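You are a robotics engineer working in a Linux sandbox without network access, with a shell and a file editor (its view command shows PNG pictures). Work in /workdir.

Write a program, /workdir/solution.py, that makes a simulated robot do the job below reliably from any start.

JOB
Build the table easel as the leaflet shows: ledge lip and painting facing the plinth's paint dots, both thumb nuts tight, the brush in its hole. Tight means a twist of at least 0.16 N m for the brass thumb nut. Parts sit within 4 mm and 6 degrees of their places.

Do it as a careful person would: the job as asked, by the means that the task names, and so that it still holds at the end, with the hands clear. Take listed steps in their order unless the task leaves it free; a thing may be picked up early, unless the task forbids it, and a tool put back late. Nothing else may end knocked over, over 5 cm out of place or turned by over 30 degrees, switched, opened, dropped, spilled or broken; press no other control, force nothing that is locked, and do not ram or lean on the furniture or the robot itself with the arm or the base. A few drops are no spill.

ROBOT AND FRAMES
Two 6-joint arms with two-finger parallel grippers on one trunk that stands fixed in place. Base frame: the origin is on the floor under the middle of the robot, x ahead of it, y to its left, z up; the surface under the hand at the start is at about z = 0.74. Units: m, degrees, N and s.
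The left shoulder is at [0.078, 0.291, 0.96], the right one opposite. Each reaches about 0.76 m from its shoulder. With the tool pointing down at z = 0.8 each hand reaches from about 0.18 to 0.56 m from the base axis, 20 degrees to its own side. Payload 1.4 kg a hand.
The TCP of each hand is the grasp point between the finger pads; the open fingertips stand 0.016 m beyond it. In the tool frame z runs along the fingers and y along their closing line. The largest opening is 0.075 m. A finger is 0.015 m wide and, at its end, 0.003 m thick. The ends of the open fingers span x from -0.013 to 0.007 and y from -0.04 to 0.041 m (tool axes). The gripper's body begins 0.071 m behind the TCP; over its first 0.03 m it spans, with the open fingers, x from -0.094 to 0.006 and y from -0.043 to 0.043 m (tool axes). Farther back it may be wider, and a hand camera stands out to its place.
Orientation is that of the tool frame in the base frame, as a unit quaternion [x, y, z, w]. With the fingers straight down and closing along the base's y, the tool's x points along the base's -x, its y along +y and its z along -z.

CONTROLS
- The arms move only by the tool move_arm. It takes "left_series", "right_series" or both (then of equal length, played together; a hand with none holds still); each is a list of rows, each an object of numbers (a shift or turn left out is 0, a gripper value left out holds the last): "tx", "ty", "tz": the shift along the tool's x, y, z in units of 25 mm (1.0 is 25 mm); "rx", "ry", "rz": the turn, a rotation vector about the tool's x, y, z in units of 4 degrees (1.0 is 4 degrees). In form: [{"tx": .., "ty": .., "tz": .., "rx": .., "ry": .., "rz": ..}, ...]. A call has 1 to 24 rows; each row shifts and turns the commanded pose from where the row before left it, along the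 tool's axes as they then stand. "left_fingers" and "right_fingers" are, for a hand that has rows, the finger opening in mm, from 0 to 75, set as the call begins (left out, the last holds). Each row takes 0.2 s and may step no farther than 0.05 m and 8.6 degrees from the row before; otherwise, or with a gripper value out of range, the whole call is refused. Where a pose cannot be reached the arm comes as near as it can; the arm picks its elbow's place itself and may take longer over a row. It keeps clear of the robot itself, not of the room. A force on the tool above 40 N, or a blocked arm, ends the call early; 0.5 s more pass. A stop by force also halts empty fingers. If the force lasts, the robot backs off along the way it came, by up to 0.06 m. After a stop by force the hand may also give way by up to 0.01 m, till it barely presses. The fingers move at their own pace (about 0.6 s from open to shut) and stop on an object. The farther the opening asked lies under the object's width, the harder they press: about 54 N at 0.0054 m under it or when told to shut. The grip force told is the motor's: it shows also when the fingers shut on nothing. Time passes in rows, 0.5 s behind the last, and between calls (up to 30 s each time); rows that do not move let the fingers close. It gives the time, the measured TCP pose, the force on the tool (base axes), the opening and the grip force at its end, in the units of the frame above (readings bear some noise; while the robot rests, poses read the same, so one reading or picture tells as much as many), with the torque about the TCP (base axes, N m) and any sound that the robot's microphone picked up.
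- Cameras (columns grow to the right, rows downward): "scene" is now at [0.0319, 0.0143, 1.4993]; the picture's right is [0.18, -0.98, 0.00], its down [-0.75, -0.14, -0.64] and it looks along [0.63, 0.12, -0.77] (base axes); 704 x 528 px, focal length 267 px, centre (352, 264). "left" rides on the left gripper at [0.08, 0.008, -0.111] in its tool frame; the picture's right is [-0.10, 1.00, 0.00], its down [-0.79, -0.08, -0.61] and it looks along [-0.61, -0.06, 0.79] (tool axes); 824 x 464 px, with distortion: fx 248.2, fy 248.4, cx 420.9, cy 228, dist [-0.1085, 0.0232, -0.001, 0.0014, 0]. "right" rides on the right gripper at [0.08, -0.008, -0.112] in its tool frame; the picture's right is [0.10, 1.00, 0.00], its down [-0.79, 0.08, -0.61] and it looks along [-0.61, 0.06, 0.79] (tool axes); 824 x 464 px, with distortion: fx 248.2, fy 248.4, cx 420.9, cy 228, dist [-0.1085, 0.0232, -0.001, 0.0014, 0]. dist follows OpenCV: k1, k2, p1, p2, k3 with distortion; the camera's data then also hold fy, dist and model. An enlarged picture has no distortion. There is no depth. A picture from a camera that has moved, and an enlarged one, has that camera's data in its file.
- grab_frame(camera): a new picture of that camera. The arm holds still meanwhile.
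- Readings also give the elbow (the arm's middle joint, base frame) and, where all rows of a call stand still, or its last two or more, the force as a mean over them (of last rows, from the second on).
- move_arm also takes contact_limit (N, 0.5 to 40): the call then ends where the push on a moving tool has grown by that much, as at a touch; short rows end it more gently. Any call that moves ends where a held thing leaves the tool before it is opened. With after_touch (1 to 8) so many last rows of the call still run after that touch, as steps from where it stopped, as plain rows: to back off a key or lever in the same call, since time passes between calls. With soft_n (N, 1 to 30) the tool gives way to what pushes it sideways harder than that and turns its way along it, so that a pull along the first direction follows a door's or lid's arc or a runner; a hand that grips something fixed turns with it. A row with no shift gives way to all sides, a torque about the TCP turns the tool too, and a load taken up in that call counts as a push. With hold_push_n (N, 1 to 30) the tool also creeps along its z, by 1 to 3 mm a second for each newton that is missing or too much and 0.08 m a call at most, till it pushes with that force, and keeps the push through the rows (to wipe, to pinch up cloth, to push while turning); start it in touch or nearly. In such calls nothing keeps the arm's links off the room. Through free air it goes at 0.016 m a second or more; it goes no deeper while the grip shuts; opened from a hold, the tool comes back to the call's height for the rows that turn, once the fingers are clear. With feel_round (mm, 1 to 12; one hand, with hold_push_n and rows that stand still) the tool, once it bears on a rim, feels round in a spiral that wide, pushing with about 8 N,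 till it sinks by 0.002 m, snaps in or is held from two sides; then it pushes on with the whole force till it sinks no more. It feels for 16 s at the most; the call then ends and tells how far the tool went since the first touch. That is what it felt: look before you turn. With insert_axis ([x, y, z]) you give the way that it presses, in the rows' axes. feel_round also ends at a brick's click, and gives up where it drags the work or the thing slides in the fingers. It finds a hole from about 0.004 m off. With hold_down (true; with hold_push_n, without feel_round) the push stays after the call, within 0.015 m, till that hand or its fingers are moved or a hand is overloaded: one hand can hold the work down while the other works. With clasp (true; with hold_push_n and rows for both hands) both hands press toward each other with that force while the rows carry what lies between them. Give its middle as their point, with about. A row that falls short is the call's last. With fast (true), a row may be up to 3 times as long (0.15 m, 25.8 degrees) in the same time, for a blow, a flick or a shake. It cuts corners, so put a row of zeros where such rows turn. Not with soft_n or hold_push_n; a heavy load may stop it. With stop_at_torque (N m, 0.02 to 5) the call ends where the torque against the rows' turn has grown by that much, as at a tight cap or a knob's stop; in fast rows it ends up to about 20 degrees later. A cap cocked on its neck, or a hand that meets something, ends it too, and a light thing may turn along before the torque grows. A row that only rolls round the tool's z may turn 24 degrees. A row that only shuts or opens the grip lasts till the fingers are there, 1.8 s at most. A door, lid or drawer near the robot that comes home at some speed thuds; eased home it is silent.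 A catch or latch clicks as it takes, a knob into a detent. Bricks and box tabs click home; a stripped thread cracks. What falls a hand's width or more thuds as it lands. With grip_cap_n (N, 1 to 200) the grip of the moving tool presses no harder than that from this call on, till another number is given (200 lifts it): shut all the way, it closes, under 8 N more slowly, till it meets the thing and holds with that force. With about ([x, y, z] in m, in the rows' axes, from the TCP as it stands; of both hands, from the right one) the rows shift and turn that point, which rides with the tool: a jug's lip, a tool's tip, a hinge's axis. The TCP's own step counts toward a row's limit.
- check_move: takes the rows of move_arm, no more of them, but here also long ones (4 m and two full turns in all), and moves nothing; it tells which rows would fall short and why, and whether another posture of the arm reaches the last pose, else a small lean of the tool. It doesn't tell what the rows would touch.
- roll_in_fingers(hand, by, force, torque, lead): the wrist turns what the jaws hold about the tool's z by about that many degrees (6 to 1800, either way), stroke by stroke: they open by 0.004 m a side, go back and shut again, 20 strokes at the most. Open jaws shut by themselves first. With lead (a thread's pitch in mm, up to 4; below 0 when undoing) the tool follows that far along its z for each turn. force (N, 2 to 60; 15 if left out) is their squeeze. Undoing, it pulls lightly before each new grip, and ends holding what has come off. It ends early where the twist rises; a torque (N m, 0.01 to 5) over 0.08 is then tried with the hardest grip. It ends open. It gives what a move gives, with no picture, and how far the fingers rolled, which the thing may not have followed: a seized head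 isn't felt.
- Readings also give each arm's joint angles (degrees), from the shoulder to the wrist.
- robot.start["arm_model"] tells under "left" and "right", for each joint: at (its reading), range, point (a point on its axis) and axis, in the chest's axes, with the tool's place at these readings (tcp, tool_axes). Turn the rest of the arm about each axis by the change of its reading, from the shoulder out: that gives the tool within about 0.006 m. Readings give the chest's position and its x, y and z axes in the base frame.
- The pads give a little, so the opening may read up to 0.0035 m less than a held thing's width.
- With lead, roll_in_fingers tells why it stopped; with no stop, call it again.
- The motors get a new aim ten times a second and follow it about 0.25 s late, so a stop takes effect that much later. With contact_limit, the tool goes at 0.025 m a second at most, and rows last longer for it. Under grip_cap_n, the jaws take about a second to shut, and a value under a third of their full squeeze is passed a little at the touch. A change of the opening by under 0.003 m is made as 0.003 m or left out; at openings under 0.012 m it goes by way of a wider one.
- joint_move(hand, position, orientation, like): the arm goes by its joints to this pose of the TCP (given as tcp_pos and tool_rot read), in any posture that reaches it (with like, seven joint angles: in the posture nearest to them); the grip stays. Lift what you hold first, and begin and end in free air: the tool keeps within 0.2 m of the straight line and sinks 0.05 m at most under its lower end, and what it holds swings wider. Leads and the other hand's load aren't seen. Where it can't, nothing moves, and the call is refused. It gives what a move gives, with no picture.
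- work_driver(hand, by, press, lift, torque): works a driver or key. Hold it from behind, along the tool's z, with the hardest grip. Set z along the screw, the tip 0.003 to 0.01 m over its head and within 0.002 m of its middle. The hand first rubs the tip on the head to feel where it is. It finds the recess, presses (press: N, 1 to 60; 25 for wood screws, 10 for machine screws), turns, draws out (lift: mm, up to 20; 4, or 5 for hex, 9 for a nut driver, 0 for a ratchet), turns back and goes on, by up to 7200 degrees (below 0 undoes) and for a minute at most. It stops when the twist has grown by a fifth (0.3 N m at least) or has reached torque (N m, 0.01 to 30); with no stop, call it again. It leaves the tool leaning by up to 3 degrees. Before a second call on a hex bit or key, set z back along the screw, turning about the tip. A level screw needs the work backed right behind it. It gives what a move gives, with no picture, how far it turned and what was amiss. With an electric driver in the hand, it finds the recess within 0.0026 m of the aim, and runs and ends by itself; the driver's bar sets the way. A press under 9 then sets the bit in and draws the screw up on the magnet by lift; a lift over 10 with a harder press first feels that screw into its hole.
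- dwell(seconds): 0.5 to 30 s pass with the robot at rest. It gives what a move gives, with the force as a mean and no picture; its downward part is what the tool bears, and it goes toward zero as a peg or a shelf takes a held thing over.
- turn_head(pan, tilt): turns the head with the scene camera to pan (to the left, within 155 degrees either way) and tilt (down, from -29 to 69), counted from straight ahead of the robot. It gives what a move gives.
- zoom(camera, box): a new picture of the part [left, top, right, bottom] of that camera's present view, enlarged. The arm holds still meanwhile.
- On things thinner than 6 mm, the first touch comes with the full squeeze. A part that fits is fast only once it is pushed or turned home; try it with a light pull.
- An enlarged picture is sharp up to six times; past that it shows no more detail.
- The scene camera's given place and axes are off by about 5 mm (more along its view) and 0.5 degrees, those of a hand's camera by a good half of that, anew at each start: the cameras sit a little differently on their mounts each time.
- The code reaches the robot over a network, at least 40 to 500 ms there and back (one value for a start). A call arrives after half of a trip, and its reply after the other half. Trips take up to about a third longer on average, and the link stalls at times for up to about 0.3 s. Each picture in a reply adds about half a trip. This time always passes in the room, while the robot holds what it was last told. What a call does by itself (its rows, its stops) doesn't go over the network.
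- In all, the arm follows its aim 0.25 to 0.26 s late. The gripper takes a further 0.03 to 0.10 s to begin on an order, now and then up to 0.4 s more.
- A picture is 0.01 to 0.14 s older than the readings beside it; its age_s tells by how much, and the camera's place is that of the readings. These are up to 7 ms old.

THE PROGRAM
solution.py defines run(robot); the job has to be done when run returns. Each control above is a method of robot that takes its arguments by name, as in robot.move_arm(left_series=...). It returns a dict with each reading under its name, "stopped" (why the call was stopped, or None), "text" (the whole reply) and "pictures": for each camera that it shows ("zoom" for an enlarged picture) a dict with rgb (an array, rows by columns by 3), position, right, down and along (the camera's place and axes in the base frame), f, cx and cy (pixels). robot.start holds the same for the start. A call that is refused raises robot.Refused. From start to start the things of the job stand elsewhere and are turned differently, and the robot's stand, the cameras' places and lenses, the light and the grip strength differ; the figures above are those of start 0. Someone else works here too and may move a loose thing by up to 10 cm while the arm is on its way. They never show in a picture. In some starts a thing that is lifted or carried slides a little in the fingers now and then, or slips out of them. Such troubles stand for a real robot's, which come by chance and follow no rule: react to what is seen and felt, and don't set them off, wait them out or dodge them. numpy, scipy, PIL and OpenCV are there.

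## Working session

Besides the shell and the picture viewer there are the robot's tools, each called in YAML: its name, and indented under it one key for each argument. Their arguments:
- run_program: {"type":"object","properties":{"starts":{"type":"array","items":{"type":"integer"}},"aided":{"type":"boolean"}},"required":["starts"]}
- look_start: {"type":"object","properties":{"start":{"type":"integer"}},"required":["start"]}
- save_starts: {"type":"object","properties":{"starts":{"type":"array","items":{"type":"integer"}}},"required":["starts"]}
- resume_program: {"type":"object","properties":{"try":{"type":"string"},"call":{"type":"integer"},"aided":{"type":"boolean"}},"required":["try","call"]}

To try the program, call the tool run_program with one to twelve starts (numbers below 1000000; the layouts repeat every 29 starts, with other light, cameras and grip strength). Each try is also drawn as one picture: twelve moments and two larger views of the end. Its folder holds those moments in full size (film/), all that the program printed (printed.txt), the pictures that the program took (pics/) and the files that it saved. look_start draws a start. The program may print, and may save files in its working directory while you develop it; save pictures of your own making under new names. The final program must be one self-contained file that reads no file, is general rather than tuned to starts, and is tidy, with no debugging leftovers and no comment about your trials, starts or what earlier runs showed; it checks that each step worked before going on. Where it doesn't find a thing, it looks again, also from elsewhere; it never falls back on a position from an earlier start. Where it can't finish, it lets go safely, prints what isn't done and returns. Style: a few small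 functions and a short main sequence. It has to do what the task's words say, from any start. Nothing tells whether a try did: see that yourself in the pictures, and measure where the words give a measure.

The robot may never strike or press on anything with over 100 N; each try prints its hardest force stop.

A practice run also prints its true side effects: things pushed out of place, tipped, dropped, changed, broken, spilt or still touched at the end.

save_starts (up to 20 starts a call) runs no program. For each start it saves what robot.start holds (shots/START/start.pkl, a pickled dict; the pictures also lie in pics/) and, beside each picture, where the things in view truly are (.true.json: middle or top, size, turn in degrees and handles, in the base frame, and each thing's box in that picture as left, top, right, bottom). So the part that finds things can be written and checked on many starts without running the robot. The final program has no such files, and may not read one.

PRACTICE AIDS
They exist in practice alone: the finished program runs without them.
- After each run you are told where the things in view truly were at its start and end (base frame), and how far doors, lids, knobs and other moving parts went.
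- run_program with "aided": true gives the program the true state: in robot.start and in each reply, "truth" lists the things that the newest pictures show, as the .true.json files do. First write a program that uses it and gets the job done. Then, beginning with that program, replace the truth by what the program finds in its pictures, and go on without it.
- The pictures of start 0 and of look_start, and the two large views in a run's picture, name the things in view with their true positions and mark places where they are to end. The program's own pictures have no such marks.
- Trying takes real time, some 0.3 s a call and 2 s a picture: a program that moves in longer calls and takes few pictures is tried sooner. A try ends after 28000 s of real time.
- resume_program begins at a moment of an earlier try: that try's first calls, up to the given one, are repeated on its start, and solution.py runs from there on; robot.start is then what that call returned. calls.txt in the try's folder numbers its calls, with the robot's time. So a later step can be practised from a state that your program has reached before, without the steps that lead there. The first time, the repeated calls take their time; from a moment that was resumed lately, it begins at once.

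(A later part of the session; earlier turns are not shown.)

```bash
cd /workdir; sed -n 1,520p solution.py
```

```text
"""Builds the table easel.

Lengths are in mm and angles in degrees; a pose is a 4 x 4 matrix. The parts are found by fitting
their outlines to the pictures, and the same fits calibrate the soft arms against the plinth.
"""
import contextlib
import functools
import itertools

import cv2
import numpy as np
from numpy.linalg import inv, norm
from scipy.spatial import ConvexHull
from scipy.spatial.transform import Rotation

cv2.setNumThreads(1)
rng = np.random.default_rng(0)
UP = np.eye(4)


class Trouble(Exception):
    """A step did not work."""


class NoWay(Trouble):
    """A place cannot be reached without a collision."""


# ---------------------------------------------------------------- poses

def shift(x=0.0, y=0.0, z=0.0):
    x, y, z = np.broadcast_arrays(x, y, z)
    T = np.zeros(x.shape + (4, 4)) + np.eye(4)
    T[..., 0, 3], T[..., 1, 3], T[..., 2, 3] = x, y, z
    return T


def turn(axis, angle):
    i, j = {'x': (1, 2), 'y': (2, 0), 'z': (0, 1)}[axis]
    a = np.radians(angle)
    T = np.zeros(np.shape(a) + (4, 4)) + np.eye(4)
    T[..., i, i] = T[..., j, j] = np.cos(a)
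    T[..., j, i], T[..., i, j] = np.sin(a), -np.sin(a)
    return T


def pose(place, rotation):
    T = shift(*np.moveaxis(np.asarray(place, float), -1, 0))
    T[..., :3, :3] = rotation.as_matrix()
    return T


def twist(v):
    """The pose of a shift v[:3] and a rotation vector v[3:]."""
    v = np.array(v, float)
    return pose(v[..., :3], Rotation.from_rotvec(v[..., 3:], degrees=True))


def untwist(T):
    return np.concatenate([T[..., :3, 3], Rotation.from_matrix(T[..., :3, :3]).as_rotvec(degrees=True)], -1)


def apply(T, points):
    return points @ np.swapaxes(T[..., :3, :3], -1, -2) + T[..., None, :3, 3]


def between(A, B, steps):
    """Poses on the straight way from A (left out) to B."""
    return A @ twist(np.linspace(0, 1, steps + 1)[1:, None] * untwist(inv(A) @ B))


def products(*lists):
    """Every product of one pose from each list."""
    out = np.eye(4)[None]
    for poses in lists:
        out = (out[:, None] @ np.reshape(poses, (1, -1, 4, 4))).reshape(-1, 4, 4)
    return out


def pointing(heading, tilt):
    """Tool orientations: fingers down, then swung by tilt toward the heading."""
    return products(turn('z', heading), turn('y', 180 - np.asarray(tilt, float)))


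def yaw(T):
    return np.degrees(np.arctan2(T[1, 0] - T[0, 1], T[0, 0] + T[1, 1]))


def lean(T):
    return np.degrees(np.arccos(np.clip(T[..., 2, 2], -1, 1)))


# ---------------------------------------------------------------- shapes

def some(items, count):
    return items[np.linspace(0, len(items) - 1, min(count, len(items))).astype(int)]


def square(x, y, half_x, half_y=None):
    return np.array([[-1, -1], [1, -1], [1, 1], [-1, 1]]) * [half_x, half_y or half_x] + [x, y]


def circle(x, y, radius, corners=24):
    a = np.arange(corners) * 2 * np.pi / corners
    return np.c_[np.cos(a), np.sin(a)] * radius + [x, y]


def level(outline, *heights):
    return np.vstack([np.c_[outline, np.full(len(outline), z)] for z in heights])


def box(x, y, z):
    return np.array(list(itertools.product(x, y, z)), float)


class Shape:
    """Convex solids with points along their edges, and spots whose colour is known."""

    def __init__(self, spacing=3.0):
        self.spacing, self.solids, self.corners = spacing, [], np.zeros((0, 3))
        self.edges = np.zeros((0, 5, 3))  # point, direction, the normals of both faces, number of the feature
        self.features, self.plain = 0, []  # plain: patches of points where no hole is to be seen
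        self.spots, self.spot_colours = np.zeros((0, 2, 3)), np.zeros(0, int)  # point and normal

    def _edge(self, a, b, normals):
        count = max(1, round(norm(b - a) / self.spacing))
        rows = [[a + (b - a) * (i + 0.5) / count, (b - a) / norm(b - a), *normals, [self.features] * 3]
                for i in range(count)]
        self.edges = np.concatenate([self.edges, rows])

    def paint(self, points, normal, colour):
        if colour:
            self.spots = np.concatenate([self.spots, [[p, normal] for p in points]])
            self.spot_colours = np.r_[self.spot_colours, [COLOURS.index(colour)] * len(points)]
        return self

    def solid(self, corners, colour=None):
        hull, self.features = ConvexHull(corners), self.features + 1
        normals = hull.equations[:, :3]
        self.solids.append(np.unique(hull.equations.round(5), axis=0))
        for i, (triangle, neighbours) in enumerate(zip(hull.simplices, hull.neighbors)):
            for k, j in enumerate(neighbours):
                if j > i and normals[i] @ normals[j] < 0.9999:
                    self._edge(*corners[np.delete(triangle, k)], normals[[i, j]])
            a, b, c = corners[triangle]
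            count = int(norm(np.cross(b - a, c - a)) / (16 * self.spacing ** 2) + rng.random())
            if count:
                self.paint(rng.dirichlet([2, 2, 2], count) @ [a, b, c], normals[i], colour)
        self.planes = np.vstack(self.solids)
        self.firsts = np.cumsum([0] + [len(s) for s in self.solids[:-1]])
        thinned = np.unique((self.edges[:, 0] / max(5, self.spacing)).round(), axis=0, return_index=True)[1]
        self.corners = np.vstack([self.corners, corners])
        self.points = np.vstack([some(self.corners, 80), self.edges[thinned, 0]])
        self.low, self.high = self.corners.min(0), self.corners.max(0)
        return self

    def mark(self, outline, z, colour='dark', facing=1):
        """A hole, groove or dot in a level face."""
        ring, normal = level(outline, z), np.array([0, 0, facing])
        self.features += 1
        for a, b in zip(ring, np.roll(ring, -1, 0)):
            self._edge(a, b, [normal, normal])
        keep = ~np.all((self.spots[:, 0] > ring.min(0) - 1) & (self.spots[:, 0] < ring.max(0) + 1), 1)
        self.spots, self.spot_colours = self.spots[keep], self.spot_colours[keep]
        inner = ring[::max(1, len(ring) // 4)]
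        self.paint(ring.mean(0) + 0.35 * (inner - ring.mean(0)), normal, colour)
        return self

    def distance(self, points):
        """About how far points lie outside the shape (below 0: inside)."""
        heights = points @ self.planes[:, :3].T + self.planes[:, 3]
        return np.maximum.reduceat(heights, self.firsts, -1).min(-1)

    def hides(self, eye, points, grow):
        """Whether the shape, grown a little, stands between the eye and each point."""
        here = points @ self.planes[:, :3].T + self.planes[:, 3] - grow
        there = self.planes[:, :3] @ eye + self.planes[:, 3] - grow
        crossing = here / (here - there + 1e-9)
        enters = np.maximum.reduceat(np.where(here > 0, np.where(there > 0, 2, crossing), 0), self.firsts, 1)
        leaves = np.minimum.reduceat(np.where((there > 0) & (here <= 0), crossing, 1), self.firsts, 1)
        return ((enters < leaves) & (leaves < 1)).any(1)


COLOURS = ['dark', 'wood', 'walnut', 'brass', 'polished', 'green', 'red', 'board']
TABLE = 740.0
POST_X, POST_Y, BRUSH_HOLE = 25.0, 85.0, (-45.0, -85.0)


def plinth_shape():
    shape = Shape(4).solid(box((-70, 70), (-110, 110), (-25.5, 0)), 'wood').mark(circle(*BRUSH_HOLE, 6.65, 16), 0)
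    for y in (-POST_Y, POST_Y):
        shape.mark(square(POST_X, y, 8.3), 0)
    for i, colour in enumerate(['red', 'green', None, None, None, None]):
        shape.mark(circle(-43.5 - 2.3 * (i % 2), 76.7 - 21.7 * i, 7.9, 12), 0, colour)
    return shape


def bar_shape(x, half_height, hole, colour):
    shape = Shape().solid(box(x, (-108, 108), (0.4 - half_height, half_height)), colour)
    for y in (-POST_Y, POST_Y):
        shape.mark(hole + [0, y], half_height).mark(hole + [0, y], -half_height, facing=-1)
    return shape


def board_shape(x, y, *fittings):
    """A board whose middle lies at x, y from the canvas or brush that stands on it."""
    shape = Shape(6).solid(box((x - 160, x + 160), (y - 130, y + 130), (0.5, 8)), 'board')
    for corners in fittings:
        shape.solid(corners + [x, y, 0], 'wood')
    return shape


def lathe(shape, colour, *profile, corners=16):
    """Adds a round solid, given as pairs of height and radius."""
    return shape.solid(np.vstack([level(circle(0, 0, r, corners), z) for z, r in profile]), colour)


def spacer_shape():
    shape = Shape(2).solid(level(square(0, 0, 14.85), -11.5, 12), 'walnut')
    shape.plain = apply(turn('z', [0, 90, 180, 270]), box([15], np.linspace(-10, 10, 6), np.linspace(-7.5, 7.5, 5)))
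    return shape.mark(square(0, 0, 8.6), 12).mark(square(0, 0, 8.6), -12, facing=-1)


def nut_shape():
    shape = lathe(Shape(2), 'brass', (-2.5, 13.2), (-1.5, 13.8), (6.4, 13.8), (7.5, 13.2), corners=24)
    lathe(shape, 'brass', (-7.5, 7.8), (-2.5, 7.8))
    shape.spot_colours[abs(shape.spots[:, 1, 2]) > 0.9] = COLOURS.index('polished')
    return shape.mark(circle(0, 0, 3.25, 16), 7.5).mark(circle(0, 0, 3.25, 16), -7.5, facing=-1)


@functools.cache
def hand_shape(opening):
    """Fingers, body, motor and camera, in the tool frame."""
    shape = Shape(7)
    for side in (-1, 1):
        sections = [((-2, 6), 3, 16), ((-16, 7), 7, 0), ((-88, 7), 30, -58)]
        rings = [box(x, side * (opening / 2 + np.array([0, thick])), [z]) for x, thick, z in sections]
        shape.solid(np.vstack(rings[:2])).solid(np.vstack(rings[1:]))
    wide = max(45, opening / 2 + 35)
    shape.solid(box((-94, 7), (-wide, wide), (-101, -58))).solid(level(circle(-44, 0, 35, 8), -200, -101))
    return shape.solid(box((-10, 90), (-14, 14), (-140, -126))).solid(box((79, 105), (-21, 21), (-140, -112)))


LINKS = [Shape(20).solid(box((-42, 42), (-48, 48), (-30, 300))),
         Shape(14).solid(np.vstack([box((-95, 40), (-42, 42), [-30]), box((-95, -25), (-38, 38), [275])])),
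         Shape(14).solid(box((-36, 36), (-42, 42), (0, 105)))]
SHAPES = {
    'plinth': plinth_shape(),
    'upright': lathe(Shape().solid(np.vstack([level(square(0, 0, 6.4), -103, 77), level(square(0, 0, 8), -100, 74)]),
                                   'wood'), None, (77, 3), (103, 3), corners=12),
    'spacer': spacer_shape(),
    'ledge': bar_shape((-37.4, 16), 8, square(0, 0, 8.6), 'wood').mark(square(0, 0, 6.45, 65.7), 8, None)
    .solid(box((-37.4, -32.6), (-108, 108), (8, 12))),
    'canvas': Shape().solid(box((-6, 6), (-65, 65), (-50, 50))).paint(box([-6], (-18, 0, 18), (-8, 4)), [-1, 0, 0], 'red'),
    'clamp bar': bar_shape((-16, 16), 8, square(0, 0, 8.6), 'walnut').mark(square(0, 0, 7.1, 67), -8, None, -1),
    'rail': bar_shape((-12, 12), 5, circle(0, 0, 3.65, 12), 'wood'),
    'nut': nut_shape(),
    'brush': lathe(lathe(lathe(Shape(3), 'green', (-67.5, 5.8), (-5, 5.8), (28.5, 4.7)), None, (28.5, 4.7), (46.8, 4.5)),
                   None, (46.8, 4.4), (54.5, 5.1), (67.5, 2)),
    'bar board': board_shape(-131, 0, box((-130, 87), (-60, -50), (8, 16)), box((-130, 87), (50, 60), (8, 16)),
                             box((116, 145), (-75, 75), (8, 22))),
    'upright board': board_shape(-120, 60, box((-100, 0), (-50, -40), (8, 16)), box((-100, 0), (50, 60), (8, 16)),
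                                 box((100, 140), (-80, -40), (8, 30)), box((118, 122), (18, 22), (8, 18)),
                                 box((118, 122), (88, 92), (8, 18))),
    'room': Shape(500).solid(box((-400, 1200), (-1500, 1500), (-200, 0)))
    .solid(box((-900, 1200), (-900, -680), (0, 1000))),
    'deck': Shape(20).solid(box((-100, 157), (-460, 460), (800, 895))).solid(level(circle(65, 300, 70, 8), 895, 1010))
    .solid(level(circle(65, -300, 70, 8), 895, 1010)),
    'leaflet': Shape(10).solid(np.vstack([box((-96, 96), (-210, 210), [2]), box([36], (-210, 210), [265])])),
}


# ---------------------------------------------------------------- pictures

def ramp(value, low, high):
    return np.clip((value - low) / (high - low), 0, 1)


def colour_maps(rgb):
    """How well each pixel agrees with each of the COLOURS."""
    r, g, b = np.moveaxis(np.log(cv2.GaussianBlur(rgb.astype(np.float32), (0, 0), 0.7) + 6), -1, 0)
    bright = np.exp(np.maximum(r, g))
    warm, yellow = r - g, g - b
    glare = 0.6 * ramp(bright, 245, 255)
    brass = ramp(yellow, 0.4, 0.7) * ramp(warm, -0.15, -0.05) * ramp(warm, 0.5, 0.38) * ramp(bright, 30, 55)
    return [ramp(bright, 105, 55),
            np.maximum(glare, ramp(r - b, 0.02, 0.12) * ramp(warm, -0.08, -0.02) * ramp(warm, 0.4, 0.3)
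                       * ramp(yellow, 0.8, 0.55) * ramp(bright, 55, 85)),
            ramp(warm, 0.14, 0.22) * ramp(warm, 0.8, 0.6) * ramp(yellow - warm, 0.15, 0.02) * ramp(bright, 20, 35),
            brass, np.maximum(glare, brass),
            ramp(warm, -0.3, -0.5) * ramp(yellow, 0.2, 0.4),
            ramp(warm, 0.5, 0.8) * ramp(yellow, 0.5, 0.3) * ramp(bright, 45, 70),
            ramp(yellow, 0.05, -0.02) * ramp(abs(warm), 0.18, 0.1) * ramp(bright, 45, 70) * ramp(bright, 250, 230)]


class Lens:
    """Where points in a camera's frame fall in its picture."""

    def __init__(self, picture):
        self.focal = np.array([picture['f'], picture.get('fy', picture['f'])])
        self.centre, self.size = np.array([picture['cx'], picture['cy']]), np.array(picture['rgb'].shape[1::-1])
        self.distortion = picture.get('dist')

    def pixels(self, points):
        depth = np.maximum(points[..., 2], 1)
        x, y = points[..., 0] / depth, points[..., 1] / depth
        if self.distortion is not None:
            k1, k2, p1, p2 = self.distortion[:4]
            r = x * x + y * y
            gain = 1 + k1 * r + k2 * r * r
            x, y = x * gain + 2 * p1 * x * y + p2 * (r + 2 * x * x), y * gain + p1 * (r + 2 * y * y) + 2 * p2 * x * y
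        return np.stack([x, y], -1) * self.focal + self.centre

    def holds(self, pixels, border=3):
        return ((pixels > border) & (pixels < self.size - 1 - border)).all(-1)

    def box(self, points):
        """A part of the picture that holds the points and shows them no finer than the shapes are modelled."""
        pixels, scale = np.clip(self.pixels(points), 0, self.size), self.focal[0] / np.median(abs(points[:, 2]))
        low, high = pixels.min(0) - 8 - 10 * scale, pixels.max(0) + 8 + 10 * scale
        half = self.size / 2 * np.clip(max(*(high - low) / self.size, scale / 2.4), 1 / 6, 1)
        middle = np.clip((low + high) / 2, half, self.size - half)
        return np.r_[middle - half, middle + half].round().astype(int).tolist()


class View(Lens):
    """A picture, prepared for matching shapes against it. Poses here are in the camera's frame."""

    def __init__(self, picture, camera):
        super().__init__(picture)
        self.camera, rgb = camera, np.ascontiguousarray(picture['rgb'])
        self.lab = cv2.GaussianBlur(cv2.cvtColor(rgb, cv2.COLOR_RGB2LAB).astype(np.float32), (0, 0), 0.7)
        gx, gy = (cv2.Sobel(self.lab, -1, i, 1 - i, scale=1 / 8) for i in (1, 0))
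        xx, yy, xy = (np.einsum('ijk,ijk->ij', a, b) for a, b in ((gx, gx), (gy, gy), (gx, gy)))
        strength = xx + yy + 6 ** 2
        self.burnt = cv2.erode(np.uint8(rgb.min(-1) > 228), np.ones((3, 3), np.uint8))
        self.maps = [np.dstack([(yy - xx) / strength, -2 * xy / strength, *colour_maps(rgb)])]
        for _ in range(5):
            self.maps.append(cv2.pyrDown(self.maps[-1]) * np.float32([1.5] * 2 + [1] * len(COLOURS)))

    def sample(self, pixels, channel, blur=0):
        maps = self.maps[blur]
        x, y = (np.clip(pixels[..., i] / 2 ** blur + 0.5, 0, maps.shape[1 - i] - 1).astype(int) for i in (0, 1))
        return maps[y, x, channel] * self.holds(pixels, 0)

    def overexposed(self, points):
        x, y = np.clip(self.pixels(points) + 0.5, 0, self.size - 1).astype(int).T
        return self.burnt[y, x] > 0

    def unevenness(self, points):
        x, y = np.clip(self.pixels(points) + 0.5, 0, self.size - 1).astype(int).T
        return np.log(self.lab[y, x, 0] + 25).std()

    def outline(self, edges, T):
        """Where the edge points fall, and which way the edges run there."""
        pixels = self.pixels(apply(T, edges[:, 0]))
        along = self.pixels(apply(T, edges[:, 0] + 0.1 * edges[:, 1])) - pixels
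        return pixels, along / (norm(along, axis=-1, keepdims=True) + 1e-9)

    def colour_score(self, spots, colours, T, blur=0):
        seen, score = facing(spots[:, 0], spots[:, 1], T), 0
        found = self.sample(self.pixels(apply(T, spots[:, 0])), colours + 2, blur) * seen
        for colour in set(colours):
            own = colours == colour
            score = score + found[..., own].sum(-1) / (seen[..., own].sum(-1) + 0.1) / len(set(colours))
        return score

    def edge_score(self, edges, T, blur):
        (pixels, along), seen = self.outline(edges, T), showing(edges, T)
        x, y = along[..., 0], along[..., 1]
        agreement = self.sample(pixels, 0, blur) * (x * x - y * y) + self.sample(pixels, 1, blur) * 2 * x * y
        return (agreement * seen).sum(-1) / (seen.sum(-1) + 1)

    def misses(self, edges, T, window):
        """How far each edge point lies off the nearest edge in the picture; how a twist or a swelling changes that."""
        pixels, along = self.outline(edges, T)
        across, steps = along[:, ::-1] * [1, -1], np.arange(-window - 1, window + 1.1, 0.5)
        swollen = edges[:, 0] + 0.01 * (edges[:, 2] + edges[:, 3]) * ((edges[:, 2] * edges[:, 3]).sum(1) < 0.9999)[:, None]
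        nudged = self.pixels(np.vstack([apply(T @ twist(np.eye(6) * 0.01), edges[:, 0]), [apply(T, swollen)]]))
        slopes = ((nudged - pixels) * across).sum(-1).T / 0.01
        profile = 0
        for side in (-1, 0, 1):
            grid = np.float32((pixels + side * along)[:, None] + steps[:, None] * across[:, None])
            profile = profile + cv2.remap(self.lab, grid, None, cv2.INTER_CUBIC, borderMode=cv2.BORDER_REPLICATE) / 3
        contrast = norm(profile[:, 2:] - profile[:, :-2], axis=-1)
        before, here, after, steps = contrast[:, :-2], contrast[:, 1:-1], contrast[:, 2:], steps[2:-2]
        merit = here ** 0.5 * (here >= before) * (here > after) * (here > 2.5) / (1 + (steps / window) ** 2)
        best = np.arange(len(edges)), merit.argmax(1)
        peak = steps[best[1]] + 0.25 * (before - after)[best] / ((before - 2 * here + after)[best] - 1e-6)
        return np.where(merit[best] > 0, peak, 99), slopes


def facing(points, normals, T):
    eye = inv(T)[..., :3, 3]
    return eye @ normals.T > (points * normals).sum(-1)


def showing(edges, T):
    """Edges that show: creases on a face toward the camera, and the outline of round bodies."""
    one, other = (facing(edges[:, 0], edges[:, i], T) for i in (2, 3))
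    bend = (edges[:, 2] * edges[:, 3]).sum(-1)
    return (one ^ other) | one & other & ((bend < 0.8) | (bend > 0.9999))


def fit(view, shape, T, spread, in_sight):
    """Fits the shape near T. Gives its pose, that pose's covariance and a score from 0 to 1."""
    def visible(T):
        edges = shape.edges[showing(shape.edges, T)]
        return some(edges[in_sight(T, edges[:, 0])], 400)

    edges, middle, cloud = visible(T), np.zeros(6), spread
    if len(edges) < 15:
        return T, spread, 0
    slopes = view.misses(edges, T, 1)[1][:, :6]
    spots = some(np.flatnonzero(in_sight(T, shape.spots[:, 0])), 60)
    edges = some(shape.edges[in_sight(T, shape.edges[:, 0], False)], 600)
    edges = some(edges[showing(edges, T @ twist(rng.multivariate_normal(middle, spread, 8))).any(0)], 130)
    for _ in range(14):
        width = np.sqrt(np.mean((slopes @ cloud * slopes).sum(1)))
        if width < 0.8:
            break
        blur, tries = int(np.clip(np.log2(width) - 0.3, 0, 5)), rng.multivariate_normal(middle, cloud, 200)
        poses = T @ twist(tries)
        scores = view.edge_score(edges, poses, blur) - 0.004 * (tries @ inv(spread) * tries).sum(1)
        scores += 0.5 * view.colour_score(shape.spots[spots], shape.spot_colours[spots], poses, max(blur - 1, 0))
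        best = tries[np.argsort(-scores)[:16]]
        middle, cloud = best[:8].mean(0), 0.35 * cloud + 0.65 * np.cov(best.T)
    swelling = np.diag([0] * 6 + [np.hypot(0.1, 0.3 * T[2, 3] / view.focal[0]) ** -2])
    start, T, prior = T, T @ twist(middle), np.pad(inv(spread) / 4, (0, 1)) + swelling
    for window in (4, 3, 2, 1.5):
        edges = visible(T) if window > 2 else edges
        if len(edges) < 15:
            return T, spread, 0
        (misses, slopes), step, back = view.misses(edges, T, window), np.zeros(7), np.r_[untwist(inv(T) @ start), 0]
        for _ in range(4):
            weights = min(2, 100 / len(edges)) / (1 + ((misses - slopes @ step) / (window / 3)) ** 2) ** 2
            information = slopes.T * weights @ slopes
            step = np.linalg.solve(information + prior, slopes.T @ (weights * misses) + prior @ back)
        T = T @ twist(step[:6])
    hits, features = abs(misses - slopes @ step) < 0.8, edges[:, 4, 0].astype(int)
    due = np.where(hits | ~view.overexposed(apply(T, edges[:, 0])), 1, 0.1)
    expected = inv(np.linalg.cholesky(slopes.T * due @ slopes + 20 * prior))
    weakest = np.linalg.eigvalsh(expected @ (slopes.T * hits @ slopes + 20 * prior) @ expected.T)[0]
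    share = np.average(hits, weights=due * np.bincount(features)[features] ** -0.5)
    return T, inv(information + swelling + 1e-5 * np.eye(7))[:6, :6], (2 * share + weakest) / 3


# ---------------------------------------------------------------- what is where

class Belief:
    """The small errors of every pose and calibration, estimated together as in a Kalman filter."""

    def __init__(self):
        self.x, self.P, self.table_front = np.zeros(0), np.zeros((0, 0)), 100.0

    def claim(self, count):
        self.x, self.P = np.pad(self.x, (0, count)), np.pad(self.P, (0, count))
        return np.arange(len(self.x) - count, len(self.x))

    def fade(self, slots, keep, covariance):
        self.x[slots] *= keep
        self.P[slots] *= keep
        self.P[:, slots] *= keep
        self.P[np.ix_(slots, slots)] += covariance

    def predict(self, camera, thing):
        """The thing's pose in the camera, and how it depends on the errors."""
        states = self.x + np.eye(len(self.x) + 1, len(self.x), -1) * 1e-3
        poses = inv(camera.pose(states)) @ thing.pose(states)
        return poses[0], untwist(inv(poses[0]) @ poses[1:]).T / 1e-3

    def update(self, camera, thing, seen, noise, fixed):
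        """Takes in a sighting, unless it is too unlikely. The fixed errors stay as they are."""
        start = self.x.copy()
        for _ in range(3):
            expected, H = self.predict(camera, thing)
            surprise = untwist(inv(expected) @ seen) + H @ (self.x - start)
            weight = inv(H @ self.P @ H.T + noise)
            gain = self.P @ H.T @ weight
            gain[fixed] = 0
            self.x = start + gain @ surprise
        if surprise @ weight @ surprise > 45:
            self.x = start
            return False
        rest = np.eye(len(start)) - gain @ H
        self.P = rest @ self.P @ rest.T + gain @ noise @ gain.T
        return True


belief = Belief()


def spread(sigma, axes=UP):
    """The covariance of a twist in the given axes, from its deviations along their parent's axes."""
    back = np.kron(np.eye(2), axes[:3, :3].T)
    return back * np.square(sigma) @ back.T


class Thing:
    """A part or a camera. It stands on the table or rides on a parent: an arm or the plinth."""

    def __init__(self, kind):
        self.kind, self.shape, self.slots = kind, SHAPES.get(kind), belief.claim(6)
        self.base, self.parent, self.seat, self.known = shift(450, 100, TABLE), None, None, False
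        self.fallen, self.tried = False, {'left': 0, 'right': 0}  # tried: how often a hand has used each grasp
        self.mirages = []  # places where it seemed to lie, but which no hand gets to

    def own(self, state=None):
        return self.base @ twist((belief.x if state is None else state)[..., self.slots])

    def pose(self, state=None):
        return self.parent.pose(state) @ self.own(state) if self.parent else self.own(state)

    def put(self, T, sigma, parent=None):
        self.parent, self.base, self.known = parent, inv(parent.pose()) @ T if parent else T, True
        belief.fade(self.slots, 0, spread(sigma, self.base))
        return self

    def lose(self):
        self.put(self.pose(), np.zeros(6))
```

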